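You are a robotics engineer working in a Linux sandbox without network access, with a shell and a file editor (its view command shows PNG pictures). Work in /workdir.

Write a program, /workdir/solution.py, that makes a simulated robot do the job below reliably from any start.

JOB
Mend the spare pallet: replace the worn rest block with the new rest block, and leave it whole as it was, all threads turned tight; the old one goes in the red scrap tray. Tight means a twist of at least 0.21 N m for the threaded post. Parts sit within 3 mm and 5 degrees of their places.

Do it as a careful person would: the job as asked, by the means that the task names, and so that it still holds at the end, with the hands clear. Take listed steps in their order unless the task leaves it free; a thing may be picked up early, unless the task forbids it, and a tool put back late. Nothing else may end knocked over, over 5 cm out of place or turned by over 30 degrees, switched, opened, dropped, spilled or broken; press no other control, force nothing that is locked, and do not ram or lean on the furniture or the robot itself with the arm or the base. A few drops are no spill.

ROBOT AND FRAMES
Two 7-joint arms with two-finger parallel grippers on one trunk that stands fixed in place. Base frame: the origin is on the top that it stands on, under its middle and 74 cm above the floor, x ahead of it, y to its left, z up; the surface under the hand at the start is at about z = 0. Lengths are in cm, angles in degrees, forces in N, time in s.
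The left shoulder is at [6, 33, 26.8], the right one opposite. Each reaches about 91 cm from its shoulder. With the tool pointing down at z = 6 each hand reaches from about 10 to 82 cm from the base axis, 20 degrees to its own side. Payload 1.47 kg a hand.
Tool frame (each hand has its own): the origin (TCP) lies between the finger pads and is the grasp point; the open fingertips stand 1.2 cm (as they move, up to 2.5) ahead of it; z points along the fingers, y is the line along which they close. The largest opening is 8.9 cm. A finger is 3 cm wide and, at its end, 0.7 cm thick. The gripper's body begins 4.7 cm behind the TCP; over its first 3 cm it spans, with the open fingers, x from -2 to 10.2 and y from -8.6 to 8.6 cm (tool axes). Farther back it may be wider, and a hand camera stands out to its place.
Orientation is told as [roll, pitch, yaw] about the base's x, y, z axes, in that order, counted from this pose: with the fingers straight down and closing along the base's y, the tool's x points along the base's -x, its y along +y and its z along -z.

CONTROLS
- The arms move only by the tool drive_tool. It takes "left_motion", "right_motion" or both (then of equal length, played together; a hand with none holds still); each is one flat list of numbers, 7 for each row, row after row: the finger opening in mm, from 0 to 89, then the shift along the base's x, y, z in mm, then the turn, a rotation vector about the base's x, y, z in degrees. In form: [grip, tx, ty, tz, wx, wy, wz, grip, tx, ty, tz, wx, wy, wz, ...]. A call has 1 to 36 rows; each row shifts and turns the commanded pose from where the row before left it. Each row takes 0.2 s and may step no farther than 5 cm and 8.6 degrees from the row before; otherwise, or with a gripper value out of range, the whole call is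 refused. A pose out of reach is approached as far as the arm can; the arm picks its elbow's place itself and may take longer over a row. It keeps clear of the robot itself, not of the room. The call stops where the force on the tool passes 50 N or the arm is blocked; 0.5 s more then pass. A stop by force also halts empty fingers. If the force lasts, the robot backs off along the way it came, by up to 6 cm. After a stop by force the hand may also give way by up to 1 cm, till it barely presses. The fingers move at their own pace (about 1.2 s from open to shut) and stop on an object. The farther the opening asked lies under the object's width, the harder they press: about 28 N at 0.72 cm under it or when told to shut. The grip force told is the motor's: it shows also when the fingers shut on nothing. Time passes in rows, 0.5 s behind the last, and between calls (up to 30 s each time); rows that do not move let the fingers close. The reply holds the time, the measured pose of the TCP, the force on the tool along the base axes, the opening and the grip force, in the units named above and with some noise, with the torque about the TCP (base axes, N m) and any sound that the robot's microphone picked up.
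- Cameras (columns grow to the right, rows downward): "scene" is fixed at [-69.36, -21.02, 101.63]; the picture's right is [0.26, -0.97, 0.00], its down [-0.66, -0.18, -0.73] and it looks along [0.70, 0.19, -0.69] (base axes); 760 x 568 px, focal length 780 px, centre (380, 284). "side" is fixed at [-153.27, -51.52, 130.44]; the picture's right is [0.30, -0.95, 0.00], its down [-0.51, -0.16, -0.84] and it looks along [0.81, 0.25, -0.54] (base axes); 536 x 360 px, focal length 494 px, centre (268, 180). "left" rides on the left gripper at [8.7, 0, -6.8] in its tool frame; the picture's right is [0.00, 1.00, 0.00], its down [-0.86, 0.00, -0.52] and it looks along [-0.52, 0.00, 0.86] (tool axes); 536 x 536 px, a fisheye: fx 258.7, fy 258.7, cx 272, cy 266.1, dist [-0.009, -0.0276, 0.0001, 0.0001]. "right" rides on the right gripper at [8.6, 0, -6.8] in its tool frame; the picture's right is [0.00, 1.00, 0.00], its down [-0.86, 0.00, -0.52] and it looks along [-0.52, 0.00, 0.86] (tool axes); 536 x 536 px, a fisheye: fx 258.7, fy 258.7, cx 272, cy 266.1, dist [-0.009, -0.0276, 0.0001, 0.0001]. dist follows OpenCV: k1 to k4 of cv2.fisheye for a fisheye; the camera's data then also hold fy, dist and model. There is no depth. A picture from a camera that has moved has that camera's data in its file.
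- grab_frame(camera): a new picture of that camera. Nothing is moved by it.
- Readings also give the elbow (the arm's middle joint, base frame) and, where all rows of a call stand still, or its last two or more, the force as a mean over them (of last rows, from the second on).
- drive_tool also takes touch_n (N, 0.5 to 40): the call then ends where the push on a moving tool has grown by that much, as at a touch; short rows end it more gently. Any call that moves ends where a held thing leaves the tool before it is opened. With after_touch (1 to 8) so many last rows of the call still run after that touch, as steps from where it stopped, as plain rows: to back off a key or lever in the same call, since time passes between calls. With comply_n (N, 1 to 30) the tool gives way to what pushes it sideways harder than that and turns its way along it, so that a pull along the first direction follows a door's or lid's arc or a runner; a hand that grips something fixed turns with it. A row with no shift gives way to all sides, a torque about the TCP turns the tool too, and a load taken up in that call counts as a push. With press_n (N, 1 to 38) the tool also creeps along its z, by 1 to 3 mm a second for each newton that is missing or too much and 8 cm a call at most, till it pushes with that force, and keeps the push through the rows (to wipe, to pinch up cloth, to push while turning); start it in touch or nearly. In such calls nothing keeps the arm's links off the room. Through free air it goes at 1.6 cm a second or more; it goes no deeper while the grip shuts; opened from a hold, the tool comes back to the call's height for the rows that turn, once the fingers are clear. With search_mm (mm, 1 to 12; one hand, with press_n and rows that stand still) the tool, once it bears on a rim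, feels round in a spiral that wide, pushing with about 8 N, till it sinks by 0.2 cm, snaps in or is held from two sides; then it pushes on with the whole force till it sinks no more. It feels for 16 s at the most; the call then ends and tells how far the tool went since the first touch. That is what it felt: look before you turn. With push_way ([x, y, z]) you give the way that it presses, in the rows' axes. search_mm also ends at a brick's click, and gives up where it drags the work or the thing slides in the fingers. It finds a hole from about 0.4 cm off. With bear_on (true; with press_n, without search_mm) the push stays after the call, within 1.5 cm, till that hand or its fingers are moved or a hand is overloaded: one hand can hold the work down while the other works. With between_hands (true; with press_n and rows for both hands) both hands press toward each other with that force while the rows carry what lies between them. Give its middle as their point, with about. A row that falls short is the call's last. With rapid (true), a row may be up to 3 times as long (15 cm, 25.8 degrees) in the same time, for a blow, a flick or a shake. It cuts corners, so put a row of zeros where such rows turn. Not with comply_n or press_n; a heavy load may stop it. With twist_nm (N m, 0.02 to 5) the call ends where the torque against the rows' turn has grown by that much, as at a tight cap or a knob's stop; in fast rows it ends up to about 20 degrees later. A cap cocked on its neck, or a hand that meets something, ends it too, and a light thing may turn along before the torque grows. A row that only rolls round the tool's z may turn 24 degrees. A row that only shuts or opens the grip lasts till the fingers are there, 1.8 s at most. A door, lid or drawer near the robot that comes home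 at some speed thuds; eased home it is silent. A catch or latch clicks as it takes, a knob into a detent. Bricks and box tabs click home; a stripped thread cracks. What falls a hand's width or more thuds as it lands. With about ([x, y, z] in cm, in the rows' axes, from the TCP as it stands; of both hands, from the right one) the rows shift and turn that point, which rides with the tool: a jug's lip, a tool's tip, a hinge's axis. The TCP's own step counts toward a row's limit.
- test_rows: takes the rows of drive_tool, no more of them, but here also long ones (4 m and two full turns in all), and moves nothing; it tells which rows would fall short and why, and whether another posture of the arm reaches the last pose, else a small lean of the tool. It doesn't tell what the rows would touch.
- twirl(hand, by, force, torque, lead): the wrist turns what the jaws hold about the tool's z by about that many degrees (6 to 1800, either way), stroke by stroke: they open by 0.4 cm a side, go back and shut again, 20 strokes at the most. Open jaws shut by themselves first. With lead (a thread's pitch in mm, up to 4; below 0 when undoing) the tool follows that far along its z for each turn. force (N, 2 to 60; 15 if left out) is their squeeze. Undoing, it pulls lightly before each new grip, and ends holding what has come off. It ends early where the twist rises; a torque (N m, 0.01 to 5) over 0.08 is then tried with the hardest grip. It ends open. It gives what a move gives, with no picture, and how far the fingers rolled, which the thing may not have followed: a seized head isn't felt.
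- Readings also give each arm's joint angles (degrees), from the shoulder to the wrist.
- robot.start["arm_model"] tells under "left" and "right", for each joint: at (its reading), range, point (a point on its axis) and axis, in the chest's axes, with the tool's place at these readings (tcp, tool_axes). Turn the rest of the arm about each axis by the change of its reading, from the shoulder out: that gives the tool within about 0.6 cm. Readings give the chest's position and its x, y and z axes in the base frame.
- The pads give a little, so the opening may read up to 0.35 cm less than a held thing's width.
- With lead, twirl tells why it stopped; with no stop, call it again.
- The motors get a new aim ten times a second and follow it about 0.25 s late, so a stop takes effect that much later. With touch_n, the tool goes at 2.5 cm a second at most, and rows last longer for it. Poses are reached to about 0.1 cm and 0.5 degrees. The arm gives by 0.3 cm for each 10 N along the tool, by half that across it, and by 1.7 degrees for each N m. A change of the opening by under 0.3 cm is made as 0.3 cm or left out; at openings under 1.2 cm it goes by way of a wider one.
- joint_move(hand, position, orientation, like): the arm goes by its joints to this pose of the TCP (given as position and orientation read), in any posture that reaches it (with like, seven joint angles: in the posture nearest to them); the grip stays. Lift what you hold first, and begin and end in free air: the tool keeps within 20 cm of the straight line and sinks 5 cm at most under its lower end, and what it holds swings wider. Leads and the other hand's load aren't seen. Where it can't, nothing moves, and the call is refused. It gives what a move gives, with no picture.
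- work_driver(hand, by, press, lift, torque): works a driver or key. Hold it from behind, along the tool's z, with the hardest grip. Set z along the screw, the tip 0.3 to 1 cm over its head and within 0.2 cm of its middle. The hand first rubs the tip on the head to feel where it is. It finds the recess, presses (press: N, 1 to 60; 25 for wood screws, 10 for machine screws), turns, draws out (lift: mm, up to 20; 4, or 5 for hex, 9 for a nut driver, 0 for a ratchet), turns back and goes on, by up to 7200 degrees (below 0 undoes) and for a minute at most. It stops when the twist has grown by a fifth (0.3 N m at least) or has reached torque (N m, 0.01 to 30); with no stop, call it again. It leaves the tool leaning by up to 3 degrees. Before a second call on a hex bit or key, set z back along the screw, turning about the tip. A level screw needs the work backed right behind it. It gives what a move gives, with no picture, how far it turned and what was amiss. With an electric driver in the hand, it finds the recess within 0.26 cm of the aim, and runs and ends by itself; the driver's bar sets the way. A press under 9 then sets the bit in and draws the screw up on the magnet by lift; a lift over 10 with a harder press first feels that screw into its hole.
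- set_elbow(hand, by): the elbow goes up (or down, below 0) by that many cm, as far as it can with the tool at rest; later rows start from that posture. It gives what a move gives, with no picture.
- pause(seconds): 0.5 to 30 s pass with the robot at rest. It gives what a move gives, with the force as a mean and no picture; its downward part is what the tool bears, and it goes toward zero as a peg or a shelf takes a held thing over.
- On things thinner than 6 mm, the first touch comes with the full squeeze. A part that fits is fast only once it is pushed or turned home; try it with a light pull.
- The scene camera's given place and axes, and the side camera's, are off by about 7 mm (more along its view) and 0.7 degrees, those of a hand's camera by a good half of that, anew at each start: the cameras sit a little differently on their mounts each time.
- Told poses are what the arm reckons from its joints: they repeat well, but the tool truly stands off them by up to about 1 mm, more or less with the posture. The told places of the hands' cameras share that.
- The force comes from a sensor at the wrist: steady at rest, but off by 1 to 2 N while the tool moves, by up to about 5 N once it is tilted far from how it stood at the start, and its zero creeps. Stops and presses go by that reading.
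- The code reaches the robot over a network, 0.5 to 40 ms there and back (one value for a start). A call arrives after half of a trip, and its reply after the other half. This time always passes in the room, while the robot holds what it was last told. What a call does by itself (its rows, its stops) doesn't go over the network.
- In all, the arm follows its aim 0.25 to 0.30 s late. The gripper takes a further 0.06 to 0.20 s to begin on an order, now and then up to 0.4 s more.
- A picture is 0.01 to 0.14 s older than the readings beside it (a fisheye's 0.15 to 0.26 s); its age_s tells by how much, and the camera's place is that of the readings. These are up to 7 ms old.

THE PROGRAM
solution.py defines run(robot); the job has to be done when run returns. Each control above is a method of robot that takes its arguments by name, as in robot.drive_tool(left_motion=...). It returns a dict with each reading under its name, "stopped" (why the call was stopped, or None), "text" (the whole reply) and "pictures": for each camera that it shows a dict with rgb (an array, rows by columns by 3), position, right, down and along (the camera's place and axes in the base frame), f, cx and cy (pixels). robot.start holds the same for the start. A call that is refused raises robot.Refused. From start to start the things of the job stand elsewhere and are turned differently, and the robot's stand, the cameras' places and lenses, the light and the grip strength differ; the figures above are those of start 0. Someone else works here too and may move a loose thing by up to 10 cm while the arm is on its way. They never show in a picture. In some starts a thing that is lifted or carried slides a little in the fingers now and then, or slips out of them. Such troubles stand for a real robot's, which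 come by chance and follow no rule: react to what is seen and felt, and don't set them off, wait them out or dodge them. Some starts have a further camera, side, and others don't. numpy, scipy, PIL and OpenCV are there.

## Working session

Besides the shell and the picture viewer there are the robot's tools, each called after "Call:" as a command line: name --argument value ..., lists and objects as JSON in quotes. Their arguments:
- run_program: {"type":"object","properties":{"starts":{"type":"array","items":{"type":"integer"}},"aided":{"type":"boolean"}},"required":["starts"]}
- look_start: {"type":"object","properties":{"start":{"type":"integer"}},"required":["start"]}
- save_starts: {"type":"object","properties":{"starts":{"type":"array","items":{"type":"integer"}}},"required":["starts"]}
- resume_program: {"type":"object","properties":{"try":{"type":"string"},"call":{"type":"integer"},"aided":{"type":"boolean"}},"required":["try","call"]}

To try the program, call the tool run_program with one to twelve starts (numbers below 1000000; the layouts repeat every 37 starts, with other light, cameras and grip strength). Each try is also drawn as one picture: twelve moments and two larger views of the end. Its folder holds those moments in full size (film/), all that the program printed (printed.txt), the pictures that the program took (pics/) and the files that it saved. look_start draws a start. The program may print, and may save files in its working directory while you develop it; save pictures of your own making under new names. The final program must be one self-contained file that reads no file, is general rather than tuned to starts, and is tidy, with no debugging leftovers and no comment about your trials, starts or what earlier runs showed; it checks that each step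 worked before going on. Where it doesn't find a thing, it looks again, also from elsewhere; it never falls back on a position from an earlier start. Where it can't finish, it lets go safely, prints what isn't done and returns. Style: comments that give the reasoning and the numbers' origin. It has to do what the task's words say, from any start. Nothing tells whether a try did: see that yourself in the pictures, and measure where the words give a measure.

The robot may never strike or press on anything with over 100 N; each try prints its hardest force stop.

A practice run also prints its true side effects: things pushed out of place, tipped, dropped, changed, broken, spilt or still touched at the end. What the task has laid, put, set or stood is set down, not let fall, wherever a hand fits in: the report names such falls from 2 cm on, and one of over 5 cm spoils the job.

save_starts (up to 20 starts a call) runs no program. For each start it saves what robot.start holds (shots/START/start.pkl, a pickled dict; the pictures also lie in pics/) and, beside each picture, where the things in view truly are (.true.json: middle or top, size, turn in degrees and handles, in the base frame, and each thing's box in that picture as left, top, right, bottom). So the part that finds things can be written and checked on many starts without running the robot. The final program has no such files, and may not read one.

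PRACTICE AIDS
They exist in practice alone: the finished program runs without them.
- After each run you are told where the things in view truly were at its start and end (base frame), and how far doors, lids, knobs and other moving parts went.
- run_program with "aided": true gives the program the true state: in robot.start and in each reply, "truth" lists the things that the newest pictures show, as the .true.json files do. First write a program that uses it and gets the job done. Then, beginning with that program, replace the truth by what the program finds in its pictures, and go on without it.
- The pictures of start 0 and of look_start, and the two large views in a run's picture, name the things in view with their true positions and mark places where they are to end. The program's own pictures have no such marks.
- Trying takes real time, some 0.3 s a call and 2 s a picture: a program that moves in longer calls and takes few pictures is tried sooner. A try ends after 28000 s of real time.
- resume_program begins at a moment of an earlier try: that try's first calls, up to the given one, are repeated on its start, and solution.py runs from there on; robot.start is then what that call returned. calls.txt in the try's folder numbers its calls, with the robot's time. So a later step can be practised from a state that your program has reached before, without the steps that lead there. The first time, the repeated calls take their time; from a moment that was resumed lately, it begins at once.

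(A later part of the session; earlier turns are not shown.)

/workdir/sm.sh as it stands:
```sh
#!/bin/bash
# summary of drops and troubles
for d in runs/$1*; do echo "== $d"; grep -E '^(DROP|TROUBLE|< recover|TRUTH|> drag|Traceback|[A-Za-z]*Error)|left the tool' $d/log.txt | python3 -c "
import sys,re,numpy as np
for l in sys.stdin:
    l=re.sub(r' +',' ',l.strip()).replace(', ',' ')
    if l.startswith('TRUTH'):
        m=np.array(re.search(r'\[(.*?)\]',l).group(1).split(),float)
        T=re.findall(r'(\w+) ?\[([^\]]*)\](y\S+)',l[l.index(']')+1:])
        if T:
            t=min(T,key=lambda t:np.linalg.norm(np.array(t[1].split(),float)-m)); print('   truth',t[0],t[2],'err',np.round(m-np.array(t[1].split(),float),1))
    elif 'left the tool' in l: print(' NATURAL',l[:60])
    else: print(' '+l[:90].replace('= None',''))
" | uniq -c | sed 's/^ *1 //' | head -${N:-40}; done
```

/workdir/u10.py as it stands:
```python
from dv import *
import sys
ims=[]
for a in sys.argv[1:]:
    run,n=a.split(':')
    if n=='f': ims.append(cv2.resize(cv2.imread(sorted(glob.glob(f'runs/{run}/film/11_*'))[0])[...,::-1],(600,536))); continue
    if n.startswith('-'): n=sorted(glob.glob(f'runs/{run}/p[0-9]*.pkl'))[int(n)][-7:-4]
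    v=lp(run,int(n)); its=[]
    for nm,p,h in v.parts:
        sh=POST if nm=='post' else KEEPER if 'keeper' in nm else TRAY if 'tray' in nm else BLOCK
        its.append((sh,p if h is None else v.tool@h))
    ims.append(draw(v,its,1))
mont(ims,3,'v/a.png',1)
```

Call:
run_program --starts '[66,71,74,75,76,77,78,79]' --aided true

```text
start 66: the program ran to its end; ended at 797 s after 552 calls; force stops 0; side effects: none; picture: runs/027_start66/film.png
truly, at the start (base frame, cm): new rest block middle [5.6, 14.9, 3.3], turned -106.0 degrees; keeper plate middle [27.0, 22.5, 4.1], turned -135.0 degrees; threaded post middle [31.3, 26.7, 11.5], turned -135.0 degrees; threaded post middle [22.8, 18.2, 11.5], turned -135.0 degrees; worn rest block middle [27.0, 22.5, 5.7], turned -135.0 degrees; red scrap tray top [15.1, -7.4, 0.4], turned -103.0 degrees; leaflet middle [50.0, -2.8, 13.3], turned -135.0 degrees
truly, at the end (base frame, cm): new rest block middle [27.0, 22.5, 5.7], turned 45.0 degrees; keeper plate middle [27.0, 22.5, 4.1], turned -135.0 degrees; threaded post middle [31.3, 26.8, 11.4], turned -140.0 degrees; threaded post middle [22.8, 18.3, 11.4], turned 129.0 degrees; worn rest block middle [15.0, -7.4, 3.7], turned 137.0 degrees; red scrap tray top [15.1, -7.4, 0.4], turned -103.0 degrees; spare pallet middle [30.7, 18.8, 3.0], turned -135.0 degrees; leaflet middle [50.0, -2.8, 13.3], turned -135.0 degrees; post stand middle [53.1, 32.0, 1.5], turned -117.0 degrees; scrap tray middle [15.1, -7.4, 2.5], turned -103.0 degrees
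Trouble to take post 2 off: it slipped out of the fingers.
Trouble to take post 2 off: the hand could not get round it.
Trouble to take post 2 off: the hand could not get round it.
Trouble to take post 2 off: the hand could not get round it.
Trouble to put the worn block in the tray: it slipped out of the fingers.
The pallet is mended.

start 71: the program ran to its end; ended at 653 s after 611 calls; force stops 0; side effects: none; picture: runs/027_start71/film.png
truly, at the start (base frame, cm): new rest block middle [21.0, 2.9, 3.3], turned -168.0 degrees; keeper plate middle [23.2, 25.0, 4.1], turned -90.0 degrees; threaded post middle [23.2, 31.0, 11.5], turned -90.0 degrees; threaded post middle [23.2, 19.0, 11.5], turned -90.0 degrees; worn rest block middle [23.2, 25.0, 5.7], turned -90.0 degrees; red scrap tray top [50.0, 1.7, 0.4], turned -60.0 degrees; leaflet middle [51.5, 37.2, 13.3], turned -96.0 degrees; scrap tray middle [50.0, 1.7, 2.5], turned -60.0 degrees; post stand middle [18.5, 46.8, 1.5], turned -83.0 degrees; spare pallet middle [28.5, 25.0, 3.0], turned -90.0 degrees
truly, at the end (base frame, cm): new rest block middle [23.2, 25.0, 5.7], turned -90.0 degrees; keeper plate middle [23.3, 25.0, 4.1], turned 90.0 degrees; threaded post middle [17.2, 57.9, 6.9], turned 4.0 degrees; threaded post middle [35.2, -1.9, 6.9], turned -118.0 degrees; worn rest block middle [50.1, 1.7, 3.7], turned -1.0 degrees; red scrap tray top [50.0, 1.7, 0.4], turned -60.0 degrees; post stand middle [18.5, 46.8, 1.5], turned -83.0 degrees; spare pallet middle [28.5, 25.0, 3.0], turned -90.0 degrees; leaflet middle [51.5, 37.2, 13.3], turned -96.0 degrees
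Trouble to take the keeper plate off: it slipped out of the fingers.
Trouble to put the new block on: it slipped out of the fingers.
Trouble to screw post 1 on: the arm finds no way there.
Trouble to screw post 1 on: the arm finds no way there.
Trouble to screw post 1 on: the arm finds no way there.
Trouble to screw post 1 on: the arm finds no way there.
Trouble to screw post 1 on: the arm finds no way there.
Trouble to screw post 1 on: the arm finds no way there.
Trouble to screw post 1 on: the arm finds no way there.
Not done: screw post 1 on, and all after it (the arm finds no way there).

start 74: the program crashed; ended at 185 s after 127 calls; force stops 0; side effects: sp post is still touched; picture: runs/027_start74/film.png
truly, at the start (base frame, cm): new rest block middle [3.9, 13.3, 3.3], turned -126.0 degrees; keeper plate middle [27.0, 22.5, 4.1], turned -135.0 degrees; threaded post middle [31.3, 26.7, 11.5], turned -135.0 degrees; threaded post middle [22.8, 18.2, 11.5], turned -135.0 degrees; worn rest block middle [27.0, 22.5, 5.7], turned -135.0 degrees; red scrap tray top [12.1, -10.8, 0.4], turned -119.0 degrees; post stand middle [41.9, 44.0, 1.5], turned -171.0 degrees; leaflet middle [54.8, 3.6, 13.3], turned -122.0 degrees; spare pallet middle [30.7, 18.8, 3.0], turned -135.0 degrees
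truly, at the end (base frame, cm): new rest block middle [3.9, 13.3, 3.3], turned -126.0 degrees; keeper plate middle [26.9, 22.4, 4.1], turned -135.0 degrees; threaded post middle [50.1, 31.7, 6.9], turned 97.0 degrees; threaded post middle [22.8, 18.2, 11.6], turned 66.0 degrees; worn rest block middle [27.0, 22.5, 5.7], turned -135.0 degrees; red scrap tray top [12.1, -10.8, 0.4], turned -119.0 degrees; spare pallet middle [30.7, 18.8, 3.0], turned -135.0 degrees; scrap tray middle [12.1, -10.8, 2.5], turned -119.0 degrees; leaflet middle [54.8, 3.6, 13.3], turned -122.0 degrees; post stand middle [41.9, 44.0, 1.5], turned -171.0 degrees
Trouble to take post 1 off: it slipped out of the fingers.
Trouble to take post 1 off: the arm was stopped: stopped in row 3 (left hand): the arm was blocked; the commanded pose is now the measured one.
Traceback (most recent call last):
  File "solution.py", line 1725, in run
    try: _run(p)
         ~~~~^^^
  File "solution.py", line 1661, in run
    job.mend()
    ~~~~~~~~^^
  File "solution.py", line 1641, in mend
    self.attempt(f"take post {number} off", self.put_aside, post)
    ~~~~~~~~~~~~^^^^^^^^^^^^^^^^^^^^^^^^^^^^^^^^^^^^^^^^^^^^^^^^^
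  File "solution.py", line 1705, in g
    try: r = f(*a, **k)
             ~^^^^^^^^^
  File "solution.py", line 1573, in attempt
    return action(part)
  File "solution.py", line 1592, in put_aside
    self.move_aside(part)
    ~~~~~~~~~~~~~~~^^^^^^
  File "solution.py", line 1582, in move_aside
    self.take(part, grip)
    ~~~~~~~~~^^^^^^^^^^^^
  File "solution.py", line 1705, in g
    try: r = f(*a, **k)
             ~^^^^^^^^^
  File "solution.py", line 1327, in take
    self.unscrew(part, grip)
    ~~~~~~~~~~~~^^^^^^^^^^^^
  File "solution.py", line 1705, in g
    try: r = f(*a, **k)
             ~^^^^^^^^^
  File "solution.py", line 1483, in unscrew
    if self.arm.lift() - lift > -3.8:
       ~~~~~~~~~~~~~^^
  File "solution.py", line 724, in lift
    return self.read("mean force")[2]
           ~~~~~~~~~^^^^^^^^^^^^^^
  File "solution.py", line 672, in read
    return np.array(self.reply[f"{self.side}_{name}"], float)
                    ~~~~~~~~~~^^^^^^^^^^^^^^^^^^^^^^^
KeyError: 'left_mean force'

start 75: the program ran to its end; ended at 765 s after 526 calls; force stops 0; side effects: none; picture: runs/027_start75/film.png
truly, at the start (base frame, cm): new rest block middle [10.3, 16.8, 3.3], turned 101.0 degrees; keeper plate middle [27.0, 29.6, 4.1], turned -135.0 degrees; threaded post middle [31.3, 33.8, 11.5], turned -135.0 degrees; threaded post middle [22.8, 25.3, 11.5], turned -135.0 degrees; worn rest block middle [27.0, 29.6, 5.7], turned -135.0 degrees; red scrap tray top [18.4, -3.4, 0.4], turned -115.0 degrees; post stand middle [42.4, 43.8, 1.5], turned -138.0 degrees; spare pallet middle [30.7, 25.8, 3.0], turned -135.0 degrees
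truly, at the end (base frame, cm): new rest block middle [27.0, 29.6, 5.7], turned -135.0 degrees; keeper plate middle [27.0, 29.6, 4.1], turned -135.0 degrees; threaded post middle [31.3, 33.8, 11.4], turned -121.0 degrees; threaded post middle [22.8, 25.3, 11.4], turned -161.0 degrees; worn rest block middle [18.4, -3.4, 3.7], turned 156.0 degrees; red scrap tray top [18.4, -3.4, 0.4], turned -115.0 degrees; spare pallet middle [30.8, 25.9, 3.0], turned -135.0 degrees; post stand middle [42.4, 43.8, 1.5], turned -138.0 degrees; leaflet middle [55.1, 9.2, 13.3], turned -134.0 degrees; scrap tray middle [18.4, -3.4, 2.5], turned -115.0 degrees
Trouble to take post 1 off: it slipped out of the fingers.
Trouble to put the worn block in the tray: it slipped out of the fingers.
The pallet is mended.

start 76: the program ran to its end; ended at 734 s after 493 calls; force stops 0; side effects: none; picture: runs/027_start76/film.png
truly, at the start (base frame, cm): new rest block middle [1.7, 11.8, 3.3], turned 100.0 degrees; keeper plate middle [27.0, 22.5, 4.1], turned -135.0 degrees; threaded post middle [31.3, 26.7, 11.5], turned -135.0 degrees; threaded post middle [22.8, 18.2, 11.5], turned -135.0 degrees; worn rest block middle [27.0, 22.5, 5.7], turned -135.0 degrees; red scrap tray top [16.0, -8.1, 0.4], turned -106.0 degrees; post stand middle [37.3, 44.5, 1.5], turned -166.0 degrees; spare pallet middle [30.7, 18.8, 3.0], turned -135.0 degrees
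truly, at the end (base frame, cm): 
Trouble to take post 1 off: it slipped out of the fingers.
Trouble to take the keeper plate off: it slipped out of the fingers.
Trouble to take the keeper plate off: the hand could not get round it.
Trouble to take the keeper plate off: the hand could not get round it.
Trouble to take the keeper plate off: the hand could not get round it.
Trouble to put the worn block in the tray: it is not where it was.
Trouble to put the new block on: it slipped out of the fingers.
Trouble to put the new block on: the hand could not get round it.
Trouble to put the new block on: the hand could not get round it.
Trouble to put the new block on: the hand could not get round it.
Trouble to put the new block on: the hand could not get round it.
Trouble to put the new block on: the hand could not get round it.
Trouble to put the new block on: the hand could not get round it.
Not done: put the new block on, and all after it (the hand could not get round it).

start 77: the program ran to its end; ended at 296 s after 217 calls; force stops 0; side effects: none; picture: runs/027_start77/film.png
truly, at the start (base frame, cm): new rest block middle [12.5, 11.2, 3.3], turned 59.0 degrees; keeper plate middle [27.0, 29.6, 4.1], turned -135.0 degrees; threaded post middle [31.3, 33.8, 11.5], turned -135.0 degrees; threaded post middle [22.8, 25.3, 11.5], turned -135.0 degrees; worn rest block middle [27.0, 29.6, 5.7], turned -135.0 degrees; red scrap tray top [16.8, -5.9, 0.4], turned -138.0 degrees; post stand middle [44.7, 45.8, 1.5], turned -115.0 degrees; spare pallet middle [30.7, 25.8, 3.0], turned -135.0 degrees
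truly, at the end (base frame, cm): new rest block middle [12.5, 11.2, 3.3], turned 59.0 degrees; keeper plate middle [27.0, 29.6, 4.1], turned -135.0 degrees; threaded post middle [40.8, 42.2, 1.5], turned 65.0 degrees; threaded post middle [22.8, 25.3, 11.5], turned -135.0 degrees; worn rest block middle [27.0, 29.6, 5.7], turned -135.0 degrees; red scrap tray top [16.8, -5.9, 0.4], turned -138.0 degrees; post stand middle [45.1, 46.0, 1.5], turned -113.0 degrees; spare pallet middle [30.7, 25.9, 3.0], turned -135.0 degrees; leaflet middle [60.7, 4.9, 13.3], turned -135.0 degrees
Trouble to take post 1 off: it slipped out of the fingers.
Trouble to take post 1 off: something is in the fingers' way.
Trouble to take post 1 off: something is in the fingers' way.
Trouble to take post 1 off: something is in the fingers' way.
Trouble to take post 1 off: something is in the fingers' way.
Trouble to take post 1 off: something is in the fingers' way.
Trouble to take post 1 off: something is in the fingers' way.
Not done: take post 1 off, and all after it (something is in the fingers' way).

start 78: the program ran to its end; ended at 770 s after 523 calls; force stops 0; side effects: none; picture: runs/027_start78/film.png
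truly, at the start (base frame, cm): new rest block middle [9.6, 21.2, 3.3], turned -133.0 degrees; keeper plate middle [27.0, 22.5, 4.1], turned -135.0 degrees; threaded post middle [31.3, 26.7, 11.5], turned -135.0 degrees; threaded post middle [22.8, 18.2, 11.5], turned -135.0 degrees; worn rest block middle [27.0, 22.5, 5.7], turned -135.0 degrees; red scrap tray top [13.0, -11.8, 0.4], turned -165.0 degrees; post stand middle [45.6, 42.4, 1.5], turned -109.0 degrees; spare pallet middle [30.7, 18.8, 3.0], turned -135.0 degrees; scrap tray middle [13.0, -11.8, 2.5], turned -165.0 degrees
truly, at the end (base frame, cm): new rest block middle [27.0, 22.5, 5.7], turned 45.0 degrees; keeper plate middle [27.0, 22.5, 4.1], turned 45.0 degrees; threaded post middle [31.2, 26.7, 11.4], turned -122.0 degrees; threaded post middle [22.7, 18.2, 11.4], turned 154.0 degrees; worn rest block middle [13.0, -12.1, 3.7], turned 104.0 degrees; red scrap tray top [13.0, -11.8, 0.4], turned -165.0 degrees; spare pallet middle [30.7, 18.7, 3.0], turned -135.0 degrees; leaflet middle [55.4, 5.9, 13.3], turned -130.0 degrees; post stand middle [45.6, 42.4, 1.5], turned -109.0 degrees; scrap tray middle [13.0, -11.8, 2.5], turned -165.0 degrees
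Trouble to take the keeper plate off: it slipped out of the fingers.
Trouble to put the worn block in the tray: it slipped out of the fingers.
Trouble to put the keeper plate back: the hand could not get round it.
Trouble to screw post 1 on: it sits too far askew in the fingers to be turned.
The pallet is mended.

start 79: the program ran to its end; ended at 941 s after 614 calls; force stops 0; side effects: none; picture: runs/027_start79/film.png
truly, at the start (base frame, cm): new rest block middle [28.9, -39.8, 3.3], turned -77.0 degrees; keeper plate middle [27.0, -22.5, 4.1], turned -45.0 degrees; threaded post middle [22.8, -18.2, 11.5], turned -45.0 degrees; threaded post middle [31.3, -26.7, 11.5], turned -45.0 degrees; worn rest block middle [27.0, -22.5, 5.7], turned -45.0 degrees; red scrap tray top [53.6, -39.4, 0.4], turned -62.0 degrees; leaflet middle [59.7, 2.0, 13.3], turned -45.0 degrees; spare pallet middle [30.7, -18.8, 3.0], turned -45.0 degrees; scrap tray middle [53.6, -39.4, 2.5], turned -62.0 degrees; post stand middle [13.3, -5.6, 1.5], turned -51.0 degrees
truly, at the end (base frame, cm): new rest block middle [27.0, -22.5, 5.7], turned -45.0 degrees; keeper plate middle [27.0, -22.5, 4.1], turned 135.0 degrees; threaded post middle [22.8, -18.2, 11.4], turned -41.0 degrees; threaded post middle [31.2, -26.7, 11.4], turned -106.0 degrees; worn rest block middle [53.4, -39.4, 3.7], turned 27.0 degrees; red scrap tray top [53.6, -39.4, 0.4], turned -62.0 degrees; spare pallet middle [30.7, -18.8, 3.0], turned -45.0 degrees; post stand middle [13.3, -5.6, 1.5], turned -51.0 degrees; scrap tray middle [53.6, -39.4, 2.5], turned -62.0 degrees; leaflet middle [59.7, 2.0, 13.3], turned -45.0 degrees
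Trouble to put the worn block in the tray: it slipped out of the fingers.
Trouble to put the keeper plate back: it slipped out of the fingers.
Trouble to put the keeper plate back: the hand could not get round it.
Trouble to put the keeper plate back: the hand could not get round it.
Trouble to screw post 1 on: it sits too far askew in the fingers to be turned.
Trouble to screw post 2 on: it sits too far askew in the fingers to be turned.
The pallet is mended.
```

```bash
cd /workdir; grep -c "def misses" src/d_arm.py; echo ---74; grep -v test_rows runs/027_start74/log.txt | grep -n "arm was stopped" | head -1; W=230; awk '/^  #/{n=substr($1,2)+0} n>=72' runs/027_start74/log.txt | grep -v 'test_rows' | sed -e 's/, / /g; s/  */ /g' | cut -c1-220 | head -90
```

```text
1
---74
139:TROUBLE the arm was stopped: stopped in row 3 (left hand): the arm was blocked; the commanded pose is now the measured one
 #73 t116.6 n3 [43.64 31.66 24.05] [-0.1 -0.1 -71.9] F [-0.33 -0.1 0.31] T 0.01 w 1.95 0.1 q [-32 -22 30 133 12 66 100] e [2 27 56] 
drift [-0.01 0.02 0.05] [-0.13 0.06 0.17]
 #74 picture
 #76 t120.4 n16 [43.69 31.66 24.02] [-0.2 0.2 177.8] F [-0.05 0.02 -0.14] T 0.0 w 1.95 0.0 q [-14 -19 14 134 5 65 -4] e [2 31 56] 
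drift [0.04 0.02 0.02] [ 0.19 -0.21 -0.13]
 #77 picture
 #79 t124.2 n16 [43.72 31.63 24.04] [-0.1 -0.2 68.0] F [-0.09 -0.07 -0.12] T 0.01 w 1.95 0.1 q [1 -18 1 134 0 65 -110] e [2 33 56] 
drift [ 0.07 -0.01 0.04] [ 0.15 -0.17 0.07]
 #80 picture
< fit_pallet = [26.96 22.35 2.4 ]y-135.0t0.0 
< check_pallet = None pallet [26.98 22.36 2.4 ]y-135.1t0.0 
< search = [45.26 33.07 1.44]y157.5t89.6 cpu1.2
> find_bore <post [45.26 33.07 1.44]y157.5t89.6>
 #82 t129.1 n15 [46.48 32.57 10.05] [0.1 -0.1 157.1] F [0.13 -0.04 -0.07] T 0.0 w 1.95 0.1 q [-3 0 4 141 0 40 -22] e [11 33 56] 
drift [ 0.02 -0. 0.05] [-0.05 0.13 -0.35]
 #83 picture
 #85 t134.0 n21 [28.71 35.24 10.04] [-0.1 0.2 -52.8] F [0.0 -0.01 -0.16] T 0.01 w 1.95 0.1 q [-15 -41 12 173 10 48 114] e [-8 28 52] 
drift [ 0.05 -0.01 0.04] [ 0.1 0.2 -0.25]
 #86 picture
< find_bore <post [32.6 38.33 1.53]y-22.5t90.4> = None 
TRUTH [38.93 35.7 1.49] new [3.9 13.3 3.3]y-126.0t0 keep[26.9 22.4 4.1]y-135.0t0 thre[39.0 35.8 1.5]y67.0t90 thre[22.8 18.2 11.5]y-135.0t0 worn[27.0 22.5 5.7]y-135.0t0
< recover <post [32.6 38.33 1.53]y-22.5t90.4> = None cpu1.7
< choose <post [32.6 38.33 1.53]y-22.5t90.4> = (<grip w3.0 [ 1.22 0. 12.1 ] lean90 c6.4> [49.98 31.36 0. ]y150.0t0.0) 
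> take <post [32.6 38.33 1.53]y-22.5t90.4> <grip w3.0 [ 1.22 0. 12.1 ] lean90 c6.4>
 #89 t135.7 n1 [28.69 35.24 10.02] [-0.2 0.2 -52.8] F [0.21 -0.01 0.02] T 0.01 w 4.35 0.1 q [-15 -41 12 173 10 48 114] e [-8 28 52] 
 #91 t140.5 n21 [43.86 33.7 9.73] [-0.2 -0.4 157.4] F [0.25 -0.08 -0.2] T 0.0 w 4.35 0.1 q [16 -5 -18 146 -3 39 -22] e [9 34 56] 
drift [0.03 0.04 0.06] [ 0.18 -0.08 -0.06]
 #92 picture
< confirm <post [32.69 38.2 1.53]y-22.5t90.4> = 0.15 
 #93 t141.3 n1 [43.9 33.52 7.65] [-0.1 -0.5 157.4] F [-0.2 -0.5 0.1] T -0.01 w 4.35 0.0 q [17 -1 -17 147 -1 35 -22] e [11 33 56] 
 #94 t144.2 n12 touch_n=5 [43.93 33.47 2.72] [-0.2 -0.4 157.4] F [0.11 0.08 0.02] T 0.0 w 4.35 0.1 q [16 8 -16 148 4 25 -26] e [15 32 55] 
 #95 picture
< confirm <post [32.64 38.2 1.53]y-22.5t90.4> = 0.05 
 #96 t146.1 n3 [43.94 33.47 2.73] [-0.2 -0.4 157.3] F [0.16 0.25 0.31] T -0.03 w 2.97 25.4 q [16 8 -16 148 4 25 -26] e [15 32 55] 
 #97 t147.4 n4 touch_n=12 [43.97 33.5 4.29] [-0.2 -0.3 157.4] F [0.1 0.0 -1.2] T -0.01 w 2.97 24.8 q [16 5 -17 148 2 28 -25] e [14 32 56] 
< take <post [32.64 38.2 1.53]y-22.5t90.4 hand [-12.24 -0. 1.28]y-89.2t90.0> = None 
> set_down <post [32.64 38.2 1.53]y-22.5t90.4 hand [-12.24 -0. 1.28]y-89.2t90.0> [49.98 31.36 0. ]y150.0t0.0
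 #99 t151.2 n16 [48.95 31.98 13.78] [69.2 90.0 -140.5] F [-0.5 -1.07 -0.5] T 0.25 w 2.97 24.7 q [57 -109 -115 166 11 -19 -132] e [-5 58 15] 
 #100 ELBOW t153.6 [48.94 31.93 13.84] [-120.1 89.9 30.1] q [106 -64 -144 152 -69 -65 -37] e [16.6 59.3 35.91] None t: 153.6 left_position: [48.94 31.93 13.84] left_orientation: [-120.1 89.9 30.1] left_force: [-0
drift [ 0.07 -0.06 0.1 ] [ 0.05 -0.08 -0. ]
 #101 picture
< sight_load <post [32.64 38.2 1.53]y-22.5t90.4 hand [-12.33 0.08 1.49]y-86.0t90.0> = view 
 #102 t154.6 n1 [48.85 32.1 13.88] [-92.0 89.8 58.3] F [-0.6 -0.9 -0.5] T 0.26 w 2.97 24.5 q [105 -64 -144 153 -69 -65 -37] e [16 59 36] 
 #103 t156.2 n11 touch_n=3 [48.75 32.08 13.03] [-92.7 89.3 57.5] F [-0.7 -0.9 -0.5] T 0.27 w 2.97 25.1 q [106 -65 -145 152 -70 -66 -38] e [17 59 35] STOP row 6 (left hand): the arm was blocked (forearm on something outsi
> release <post [32.64 38.2 1.53]y-22.5t90.4 hand [-12.33 0.08 1.49]y-86.0t90.0> 0.00
 #104 t157.4 n1 [48.75 32.08 13.03] [-92.9 89.3 57.3] F [-0.72 -0.9 0.49] T 0.26 w 4.44 0.0 q [106 -65 -145 152 -70 -66 -38] e [17 59 35] the left forearm leant on something up to 8 N
 #105 t158.5 n8 [46.76 32.71 13.59] [-140.8 88.3 8.7] F [-0.6 -1.0 0.7] T 0.26 w 4.44 0.1 q [103 -64 -147 153 -75 -66 -37] e [15 60 36] STOP row 3 (left hand): the arm was blocked; the commanded pose is now the measured 
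TROUBLE the arm was stopped: stopped in row 3 (left hand): the arm was blocked; the commanded pose is now the measured one
!! release the arm was stopped: stopped in row 3 (left hand): the arm was blocked; the commanded pose is now the measured one
!! set_down the arm was stopped: stopped in row 3 (left hand): the arm was blocked; the commanded pose is now the measured one
> let_go
 #106 t159.2 n1 [46.78 32.7 13.55] [-139.5 88.4 10.0] F [-0.57 -0.92 0.73] T 0.25 w 4.44 0.1 q [103 -64 -147 153 -75 -66 -37] e [15 60 36] the left forearm leant on something up to 5 N
 #107 t161.9 n13 touch_n=15 [44.49 33.67 15.04] [-150.8 87.9 -1.8] F [-0.7 -0.8 0.5] T 0.24 w 4.44 0.0 q [99 -60 -149 156 -80 -66 -34] e [13 60 37] STOP row 8 (left hand): the arm was blocked; the commanded pose is now t
 #108 ELBOW t163.1 [44.53 33.69 15.04] [-149.0 87.9 -0.1] q [122 -52 -163 155 -74 -85 -29] e [21.3 54.3 40.89] None t: 163.1 left_position: [44.53 33.69 15.04] left_orientation: [-149.0 87.9 -0.1] left_force: [-0
< let_go = None 
< attempt <post [50.08 31.4 0. ]y150.0t0.0> = None cpu3.1
> attempt take post 2 off <post [22.73 18.12 4.6 ]y-135.1t0.0>
< choose <post [22.73 18.12 4.6 ]y-135.1t0.0> = (<grip w3.0 [ 0. 0. 11.7] lean0 c0.0> [15.98 3.36 0. ]y120.0t0.0) 
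> take <post [22.73 18.12 4.6 ]y-135.1t0.0> <grip w3.0 [ 0. 0. 11.7] lean0 c0.0>
> unscrew <post [22.73 18.12 4.6 ]y-135.1t0.0> <grip w3.0 [ 0. 0. 11.7] lean0 c0.0>
 #112 t164.2 n1 [44.52 33.68 15.04] [-149.8 87.9 -0.8] F [-0.55 -0.78 0.81] T 0.24 w 5.25 0.1 q [122 -52 -163 155 -74 -85 -29] e [21 54 41] 
 #114 t169.6 n24 [22.74 18.16 23.37] [0.0 -0.2 8.6] F [-0.41 0.0 -0.06] T 0.01 w 5.25 0.1 q [134 49 -128 139 -143 -79 -6] e [-5 16 49] 
 #115 ELBOW t171.0 [22.77 18.16 23.36] [-0.1 -0.1 8.6] q [174 24 -145 135 -165 -66 29] e [-1.71 29.19 55.3] None t: 171.0 left_position: [22.77 18.16 23.36] left_orientation: [-0.1 -0.1 8.6] left_force: [0.1 
drift [0.04 0.04 0.06] [-0.08 -0.11 0.24]
 #116 picture
< fit_pallet = [26.98 22.38 2.4 ]y-135.2t0.0 
< check_pallet = None pallet [26.98 22.36 2.4 ]y-135.1t0.0 
< confirm <post [22.75 18.18 4.6 ]y-135.1t0.0> = 0.06 
 #117 t171.9 n1 [22.73 18.21 21.35] [0.0 -0.1 8.6] F [0.0 0.1 0.1] T 0.0 w 5.25 0.0 q [171 24 -142 138 -164 -62 27] e [-2 29 55] 
 #118 t175.0 n13 touch_n=5 [22.76 18.22 16.39] [0.0 -0.1 8.6] F [0.0 0.04 0.05] T 0.01 w 5.25 0.0 q [150 29 -126 144 -152 -57 12] e [-2 23 54] 
 #119 picture
< confirm <post [22.8 18.2 4.6]y-135.1t0.0> = 0.06 
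 #120 picture
 #121 t175.9 n1 [22.77 18.21 16.39] [-0.1 -0.1 8.6] F [-0.05 0.14 0.14] T 0.01 w 5.25 0.2 q [150 29 -126 144 -152 -57 12] e [-2 23 54] 
 #122 t176.7 n1 [22.77 18.12 17.25] [0.0 -0.1 8.6] F [0.0 -0.1 -0.1] T -0.01 w 5.25 0.2 q [148 31 -126 144 -151 -59 11] e [-3 23 54] 
 #123 t177.8 n3 [22.76 18.14 16.46] [-0.1 -0.1 8.6] F [0.1 0.1 0.1] T 0.01 w 5.25 0.1 q [145 33 -124 145 -148 -59 8] e [-3 22 53] 
 #124 t178.9 n1 [22.76 18.14 16.45] [-0.1 -0.1 8.1] F [0.04 0.03 0.03] T 0.02 w 4.23 0.2 q [145 33 -124 145 -148 -59 7] e [-3 22 53] 
 #125 t180.3 n4 [22.76 18.14 16.45] [-0.1 -0.1 8.1] F [0.03 0.03 0.05] T 0.01 w 4.23 0.1 q [145 33 -124 145 -148 -59 7] e [-3 22 53] 
 #126 t182.0 n3 [22.75 18.2 16.46] [0.1 -0.1 8.1] F [-0.04 2.25 0.68] T -0.01 w 2.97 23.1 q [145 33 -124 145 -148 -59 7] e [-3 22 53] 
 #127 t184.8 n17 [22.77 18.23 16.52] [-0.1 0.3 -151.1] F [1.7 4.3 -1.9] T -0.01 w 2.97 23.2 q [120 68 -120 150 -126 -84 174] e [-3 8 40] 
Traceback (most recent call last):
 File "solution.py" line 1725 in run
 try: _run(p)
 ~~~~^^^
 File "solution.py" line 1661 in run
 job.mend()
 ~~~~~~~~^^
 File "solution.py" line 1641 in mend
 self.attempt(f"take post {number} off" self.put_aside post)
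 ~~~~~~~~~~~~^^^^^^^^^^^^^^^^^^^^^^^^^^^^^^^^^^^^^^^^^^^^^^^^^
```

```bash
cd /workdir && n=$(grep -n "attempt screw post 1" runs/027_start71/log.txt | head -1 | cut -d: -f1); sed -n "$((n-6)),$((n+60))p" runs/027_start71/log.txt | sed -e 's/, / /g; s/  */ /g' | cut -c1-260
```

```text
 #324 t456.0 n1 [23.27 24.78 6.21] [0.0 -11.8 90.1] F [0.13 0.02 -0.23] T 0.0 w 6.76 0.0 q [120 27 -94 152 -154 -39 92] e [4 19 53] 
 #325 t458.1 n8 [23.25 22.96 15.03] [0.0 -11.8 90.0] F [-0.08 0.23 0.51] T -0.01 w 6.76 0.0 q [138 34 -116 145 -158 -57 94] e [-1 20 53] 
 #326 picture
< confirm <keeper plate [23.36 25.11 3.6 ]y-90.1t0.0> = 0.06 
< release <keeper plate [23.36 25.11 3.6 ]y-90.1t0.0> = None 
< attempt <keeper plate [23.36 25.11 3.6 ]y-90.1t0.0> = None 
> attempt screw post 1 on <post [17.26 58.21 0. ]y-119.9t0.0>
> run_in <post [17.26 58.21 0. ]y-119.9t0.0>
 #327 test_rows every row is in reach
 #328 test_rows every row is in reach
< choose <post [17.26 58.21 0. ]y-119.9t0.0> = (<grip w3.0 [ 0. 0. 11.7] lean0 c0.0> [23.29 31.11 4.6 ]y-179.8t0.0) 
> take <post [17.26 58.21 0. ]y-119.9t0.0> <grip w3.0 [ 0. 0. 11.7] lean0 c0.0>
 #329 t460.2 n1 [23.24 22.96 15.02] [0.0 -11.8 90.1] F [0.09 0.33 0.17] T 0.0 w 5.16 0.1 q [138 34 -116 145 -158 -57 94] e [-1 20 53] 
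 #330 test_rows every row is in reach
 #331 t465.3 n21 [17.18 58.21 18.64] [0.0 -0.1 -119.9] F [0.02 0.3 0.24] T -0.01 w 5.16 0.0 q [27 26 -110 132 -152 -61 140] e [18 32 54] 
drift [-0.08 -0. -0.06] [-0.09 0.05 0.04]
 #332 picture
< confirm <post [17.23 58.24 0. ]y-119.9t0.0> = 0.04 
 #333 t466.2 n1 [17.23 58.18 16.68] [0.0 -0.2 -119.7] F [-0.1 0.1 0.6] T 0.0 w 5.16 0.0 q [24 25 -107 134 -151 -58 140] e [18 33 54] 
 #334 t469.4 n13 touch_n=5 [17.22 58.19 11.77] [0.0 -0.2 -119.7] F [0.32 0.09 0.27] T 0.0 w 5.16 0.1 q [14 23 -94 137 -149 -49 138] e [18 35 54] 
 #335 picture
< confirm <post [17.28 58.25 0. ]y-119.9t0.0> = 0.05 
 #336 t471.3 n3 [17.22 58.19 11.77] [0.0 -0.2 -119.7] F [0.29 0.09 0.41] T 0.0 w 2.96 25.8 q [14 23 -94 137 -149 -49 138] e [18 35 54] 
 #337 t472.7 n4 touch_n=12 [17.19 58.24 13.28] [0.0 -0.1 -119.7] F [0.1 -0.1 -1.0] T -0.01 w 2.96 25.5 q [18 23 -98 136 -150 -52 140] e [18 35 54] 
< take <post [17.28 58.25 0. ]y-119.9t0.0 hand [ 0.12 0.02 11.77]y-179.8t179.8> = None 
> fit_on <post [17.28 58.25 0. ]y-119.9t0.0 hand [ 0.12 0.02 11.77]y-179.8t179.8> [23.29 31.11 4.6 ]y-56.4t0.0
 #338 test_rows left hand would fall short: row 11 12 13 14 15 16 (row 11: joint 6 7 at its end (1 is at the shoulder); short by 2.0 cm and 3.0 degrees; another posture of the arm reaches the last pose)
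 #339 test_rows left hand would fall short: row 6 7 8 9 10 11 12 13 14 15 16 17 (row 6: joint 6 7 at its end (1 is at the shoulder); short by 1.0 cm and 6.0 degrees; another posture of the arm reaches the last pose)
 #340 test_rows left hand would fall short: row 11 12 13 14 15 16 (row 11: joint 6 7 at its end (1 is at the shoulder); short by 0.3 cm and 1.0 degrees; another posture of the arm reaches the last pose)
 #341 test_rows left hand would fall short: row 6 7 8 9 10 11 12 13 14 15 16 17 (row 6: joint 6 7 at its end (1 is at the shoulder); short by 0.5 cm and 3.0 degrees; another posture of the arm reaches the last pose)
 #342 test_rows left hand would fall short: row 14 15 16 17 (row 14: joint 6 7 at its end (1 is at the shoulder); short by 1.4 cm and 7.0 degrees; another posture of the arm reaches the last pose)
 #343 test_rows left hand would fall short: row 12 13 14 15 16 17 (row 12: joint 6 7 at its end (1 is at the shoulder); short by 1.2 cm and 3.0 degrees; another posture of the arm reaches the last pose)
 #344 test_rows left hand would fall short: row 7 8 9 10 11 12 13 14 15 16 17 (row 7: joint 6 7 at its end (1 is at the shoulder); short by 1.1 cm and 6.0 degrees; another posture of the arm reaches the last pose)
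 #345 test_rows left hand would fall short: row 14 15 16 17 (row 14: joint 6 7 at its end (1 is at the shoulder); short by 0.9 cm and 6.0 degrees; another posture of the arm reaches the last pose)
 #346 test_rows left hand would fall short: row 14 15 16 17 (row 14: joint 6 7 at its end (1 is at the shoulder); short by 0.6 cm and 5.0 degrees; another posture of the arm reaches the last pose)
 #347 test_rows left hand would fall short: row 10 11 12 13 14 15 (row 10: joint 6 7 at its end (1 is at the shoulder); short by 0.8 cm and 2.0 degrees; another posture of the arm reaches the last pose)
 #348 test_rows left hand would fall short: row 12 13 14 15 16 (row 12: joint 6 7 at its end (1 is at the shoulder); short by 1.2 cm and 3.0 degrees; another posture of the arm reaches the last pose)
 #349 test_rows left hand would fall short: row 12 13 14 15 16 17 (row 12: joint 6 7 at its end (1 is at the shoulder); short by 0.7 cm and 2.0 degrees; another posture of the arm reaches the last pose)
 #350 test_rows left hand would fall short: row 11 12 13 14 15 16 (row 11: joint 6 7 at its end (1 is at the shoulder); short by 2.0 cm and 3.0 degrees; another posture of the arm reaches the last pose)
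 #351 test_rows left hand would fall short: row 6 7 8 9 10 11 12 13 14 15 16 17 (row 6: joint 6 7 at its end (1 is at the shoulder); short by 1.0 cm and 6.0 degrees; another posture of the arm reaches the last pose)
 #352 test_rows left hand would fall short: row 11 12 13 14 15 16 (row 11: joint 6 7 at its end (1 is at the shoulder); short by 0.3 cm and 1.0 degrees; another posture of the arm reaches the last pose)
 #353 test_rows left hand would fall short: row 6 7 8 9 10 11 12 13 14 15 16 17 (row 6: joint 6 7 at its end (1 is at the shoulder); short by 0.5 cm and 3.0 degrees; another posture of the arm reaches the last pose)
 #354 test_rows left hand would fall short: row 14 15 16 17 (row 14: joint 6 7 at its end (1 is at the shoulder); short by 1.4 cm and 7.0 degrees; another posture of the arm reaches the last pose)
 #355 test_rows left hand would fall short: row 12 13 14 15 16 17 (row 12: joint 6 7 at its end (1 is at the shoulder); short by 1.2 cm and 3.0 degrees; another posture of the arm reaches the last pose)
 #356 test_rows left hand would fall short: row 7 8 9 10 11 12 13 14 15 16 17 (row 7: joint 6 7 at its end (1 is at the shoulder); short by 1.1 cm and 6.0 degrees; another posture of the arm reaches the last pose)
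 #357 test_rows left hand would fall short: row 14 15 16 17 (row 14: joint 6 7 at its end (1 is at the shoulder); short by 0.9 cm and 6.0 degrees; another posture of the arm reaches the last pose)
 #358 test_rows left hand would fall short: row 14 15 16 17 (row 14: joint 6 7 at its end (1 is at the shoulder); short by 0.6 cm and 5.0 degrees; another posture of the arm reaches the last pose)
 #359 test_rows left hand would fall short: row 10 11 12 13 14 15 (row 10: joint 6 7 at its end (1 is at the shoulder); short by 0.8 cm and 2.0 degrees; another posture of the arm reaches the last pose)
 #360 test_rows left hand would fall short: row 12 13 14 15 16 (row 12: joint 6 7 at its end (1 is at the shoulder); short by 1.2 cm and 3.0 degrees; another posture of the arm reaches the last pose)
 #361 test_rows left hand would fall short: row 12 13 14 15 16 17 (row 12: joint 6 7 at its end (1 is at the shoulder); short by 0.7 cm and 2.0 degrees; another posture of the arm reaches the last pose)
TROUBLE the arm finds no way there
!! fit_on the arm finds no way there
!! run_in the arm finds no way there
> let_go
 #362 t475.7 n7 touch_n=12 [17.2 58.21 15.21] [0.0 -0.2 -119.7] F [-0.08 -0.03 -1.07] T 0.0 w 2.96 25.2 q [22 24 -104 135 -151 -55 140] e [18 34 54] 
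 #363 picture
< sight_load <post [17.28 58.25 0. ]y-119.9t0.0 hand [ 0.11 -0.02 11.77]y-179.8t179.8> = view 
 #364 test_rows every row is in reach
 #365 test_rows every row is in reach
< choose <post [17.22 58.28 3.44]y-119.9t0.0 hand [ 0.11 -0.02 11.77]y-179.8t179.8> = (<grip w3.0 [ 0.07 0.02 11.77] lean0 c0.0> [17.3 58.11 0. ]y-120.0t0.0) 
> set_down <post [17.22 58.28 3.44]y-119.9t0.0 hand [ 0.11 -0.02 11.77]y-179.8t179.8> [17.3 58.11 0. ]y-120.0t0.0
 #366 test_rows every row is in reach
 #367 t477.6 n4 [17.25 58.02 13.36] [0.0 -0.2 -119.7] F [0.17 0.07 -1.26] T 0.01 w 2.96 25.2 q [19 23 -99 136 -151 -52 140] e [18 34 54] 
drift [-0.04 -0.02 0.09] [-0. -0. 0.06]
 #368 picture
< sight_load <post [17.22 58.28 3.44]y-119.9t0.0 hand [ 0.08 0.03 11.77]y-179.8t179.8> = view 
 #369 t478.7 n1 [17.23 58.12 13.35] [0.0 -0.2 -119.7] F [0.2 0.0 -1.1] T 0.0 w 2.96 25.7 q [19 23 -99 136 -151 -52 140] e [18 35 54] 
```

```bash
cd /workdir && N=60 ./sm.sh 027_start76; N=8 ./sm.sh 027_start77; N=20 ./sm.sh 027_start66; N=30 ./sm.sh 027_start79;  N=30 ./sm.sh 027_start78; python3 u10.py 027_start76:-1 027_start76:-2 027_start76:f 027_start77:-1 027_start77:-3 027_start74:101
```

```text
== runs/027_start76
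 DROP take post 0.21 [31.22 27.72 9.74]y-132.3t0.3
 TROUBLE it slipped out of the fingers
   truth thre y-11.0t0 err [-0.1 -0.1  0. ]
 < recover <post [31.05 26.57 5.18]y-132.3t0.0>  cpu1.9
 DROP take the keeper 0.25 [30.99 22.52 10.7 ]y-130.8t0.2
 TROUBLE it slipped out of the fingers
   truth keep y-131.0t165 err [-0.2 -0.2 -0.8]
 < recover <keeper plate [32.63 19.03 2.4 ]y48.8t0.0>  cpu1.9
 > drag <keeper plate [32.63 19.03 2.4 ]y48.8t0.0>
 TROUBLE the hand could not get round it
   truth keep y-133.0t165 err [-0.1 -0.2 -0.7]
 < recover <keeper plate [33.67 21.23 2.4 ]y47.1t0.0>  cpu1.8
 > drag <keeper plate [33.67 21.23 2.4 ]y47.1t0.0>
 TROUBLE the hand could not get round it
   truth keep y-134.0t180 err [-0.2 -0.1  0. ]
 < recover <keeper plate [34.44 21.97 2.4 ]y46.1t0.0>  cpu2.2
 > drag <keeper plate [34.44 21.97 2.4 ]y46.1t0.0>
 TROUBLE the hand could not get round it
   truth keep y-135.0t180 err [-0.2 -0.2  0. ]
 < recover <keeper plate [36.21 23.51 2.4 ]y45.0t0.0>  cpu2.2
 DROP put the worn 0.45 [21.37 15.31 6.96]y-167.0t0.1
 TROUBLE it is not where it was
   truth thre y-117.0t0 err [-18.8 -16.4  -4.4]
 < recover <scrap tray [ 12.14 -17.69 0. ]y74.5t0.0> 
 DROP put the new 0.82 [23.05 17.56 7.09]y-155.0t0.3
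 TROUBLE it slipped out of the fingers
   truth new y100.0t0 err [ 9.8 -5.2  0. ]
 < recover <new block [11.36 6.58 6.61]y53.8t178.3>  cpu2.0
 > drag <new block [11.36 6.58 6.61]y53.8t178.3>
 TROUBLE the hand could not get round it
   truth new y100.0t0 err [ 8.8 -2.2  0.1]
 < recover <new block [10.42 9.64 6.67]y53.4t177.8>  cpu2.6
 > drag <new block [10.42 9.64 6.67]y53.4t177.8>
 TROUBLE the hand could not get round it
   truth new y100.0t0 err [6.5 0.3 0. ]
 < recover <new block [ 7.98 11.98 6.59]y53.4t175.9>  cpu3.9
 > drag <new block [ 7.98 11.98 6.59]y53.4t175.9>
 TROUBLE the hand could not get round it
   truth new y100.0t0 err [7.1 2.6 0.1]
 < recover <new block [ 8.7 14.41 6.65]y53.6t178.3>  cpu2.0
 > drag <new block [ 8.7 14.41 6.65]y53.6t178.3>
 TROUBLE the hand could not get round it
   truth new y100.0t0 err [8.9 5.4 0. ]
 < recover <new block [10.51 17.24 6.6 ]y53.7t178.2>  cpu2.2
 > drag <new block [10.51 17.24 6.6 ]y53.7t178.2>
 TROUBLE the hand could not get round it
   truth new y100.0t0 err [10.6  8.3 -0.1]
 < recover <new block [12.29 20.23 6.53]y53.8t177.7>  cpu1.8
 > drag <new block [12.29 20.23 6.53]y53.8t177.7>
 TROUBLE the hand could not get round it
== runs/027_start77
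 DROP take post 0.16 [33.25 34.12 9.85]y-138.7t0.2
 NATURAL #73 t115.0 n18 [44.13 34.4 15.71] [-0.1 0.0 -73.6] F [-0.1 0
 TROUBLE it slipped out of the fingers
   truth thre y65.0t90 err [-0.   0.2  0. ]
 < recover <post [34.59 45.34 1.54]y-25.3t90.2>  cpu2.1
 TROUBLE something is in the fingers' way
   truth thre y65.0t90 err [0.  0.2 0. ]
 < recover <post [34.63 45.38 1.44]y154.5t89.5>  cpu1.3
== runs/027_start66
 DROP take post 0.52 [33.18 9.9 6.91]y-134.9t0.1
 NATURAL #123 t201.8 n9 [37.8 6.43 14.66] [-0.1 -0.3 -124.0] F [-0.2 
 TROUBLE it slipped out of the fingers
   truth thre y-47.0t90 err [ 0.1 -0.  -0. ]
 < recover <post [42.58 6. 1.4 ]y42.1t89.3>  cpu1.8
 > drag <post [42.58 6. 1.4 ]y42.1t89.3>
 TROUBLE the hand could not get round it
   truth thre y-48.0t90 err [-0.   0.1 -0.1]
 < recover <post [40.66 6.8 1.39]y42.0t89.8>  cpu1.4
 > drag <post [40.66 6.8 1.39]y42.0t89.8>
 TROUBLE the hand could not get round it
   truth thre y-47.0t90 err [ 0.1  0.1 -0.1]
 < recover <post [42.3 9.57 1.43]y42.4t89.9>  cpu1.3
 > drag <post [42.3 9.57 1.43]y42.4t89.9>
 TROUBLE the hand could not get round it
   truth thre y-48.0t90 err [ 0.   0.1 -0.1]
 < recover <post [44.3 11.88 1.43]y41.9t89.8>  cpu1.3
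 DROP put the worn 0.54 [31.33 0.58 6.87]y-160.8t0.5
 TROUBLE it slipped out of the fingers
   truth worn y-136.0t0 err [-0.   0.1  0. ]
== runs/027_start79
 DROP put the worn 0.14 [ 29.2 -22.8 6.99]y-39.6t0.2
 NATURAL #164 t274.0 n22 [38.35 -25.59 12.01] [0.1 0.1 163.2] F [-0.3
 TROUBLE it slipped out of the fingers
   truth worn y-164.0t99 err [ 0.1 -0.   0.1]
 < recover <worn block [ 29.93 -23.85 6.17]y-156.8t99.1>  cpu2.1
 DROP put the keeper 0.4 [ 41.11 -15.87 6.6 ]y-44.9t0.1
 TROUBLE it slipped out of the fingers
   truth keep y-45.0t16 err [-0. -0.  0.]
 < recover <keeper plate [ 43.32 -15. 0.71]y-45.0t12.0>  cpu1.7
 > drag <keeper plate [ 43.32 -15. 0.71]y-45.0t12.0>
 TROUBLE the hand could not get round it
   truth keep y-45.0t0 err [ 0. -0.  0.]
 < recover <keeper plate [ 44.02 -14.84 0. ]y-44.8t0.0>  cpu1.6
 > drag <keeper plate [ 44.02 -14.84 0. ]y-44.8t0.0>
 TROUBLE the hand could not get round it
   truth keep y-45.0t0 err [-0. -0.  0.]
 < recover <keeper plate [ 46.29 -12.54 0. ]y135.4t0.0>  cpu1.6
 DROP screw post 0.29 [23.01 5.48 3.22]y-80.8t0.1
 TROUBLE it sits too far askew in the fingers to be turned
 DROP screw post 0.31 [ 40.3 -42.81 2.76]y-172.7t0.4
 TROUBLE it sits too far askew in the fingers to be turned
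== runs/027_start78
 DROP take post 0.66 [19.89 6.32 4.04]y155.1t0.4
 DROP take the keeper 0.77 [29.31 38.51 3.42]y-131.5t0.3
 TROUBLE it slipped out of the fingers
   truth keep y-140.0t0 err [ 0.  -0.3  0. ]
 < recover <keeper plate [29.7 35.9 0. ]y-139.5t0.0>  cpu1.8
 TROUBLE it slipped out of the fingers
   truth worn y-135.0t0 err [ 0.  -0.3  0. ]
 < recover <worn block [27.04 22.14 2.4 ]y-134.5t0.0>  cpu1.4
 > drag <keeper plate [29.7 35.9 0. ]y-139.5t0.0>
 TROUBLE the hand could not get round it
   truth keep y-140.0t0 err [-0.  -0.3  0. ]
 < recover <keeper plate [28.67 38.83 0. ]y40.3t0.0>  cpu2.3
 DROP screw post 0.73 [37.43 28.02 5.77]y-94.7t0.2
 TROUBLE it sits too far askew in the fingers to be turned
```

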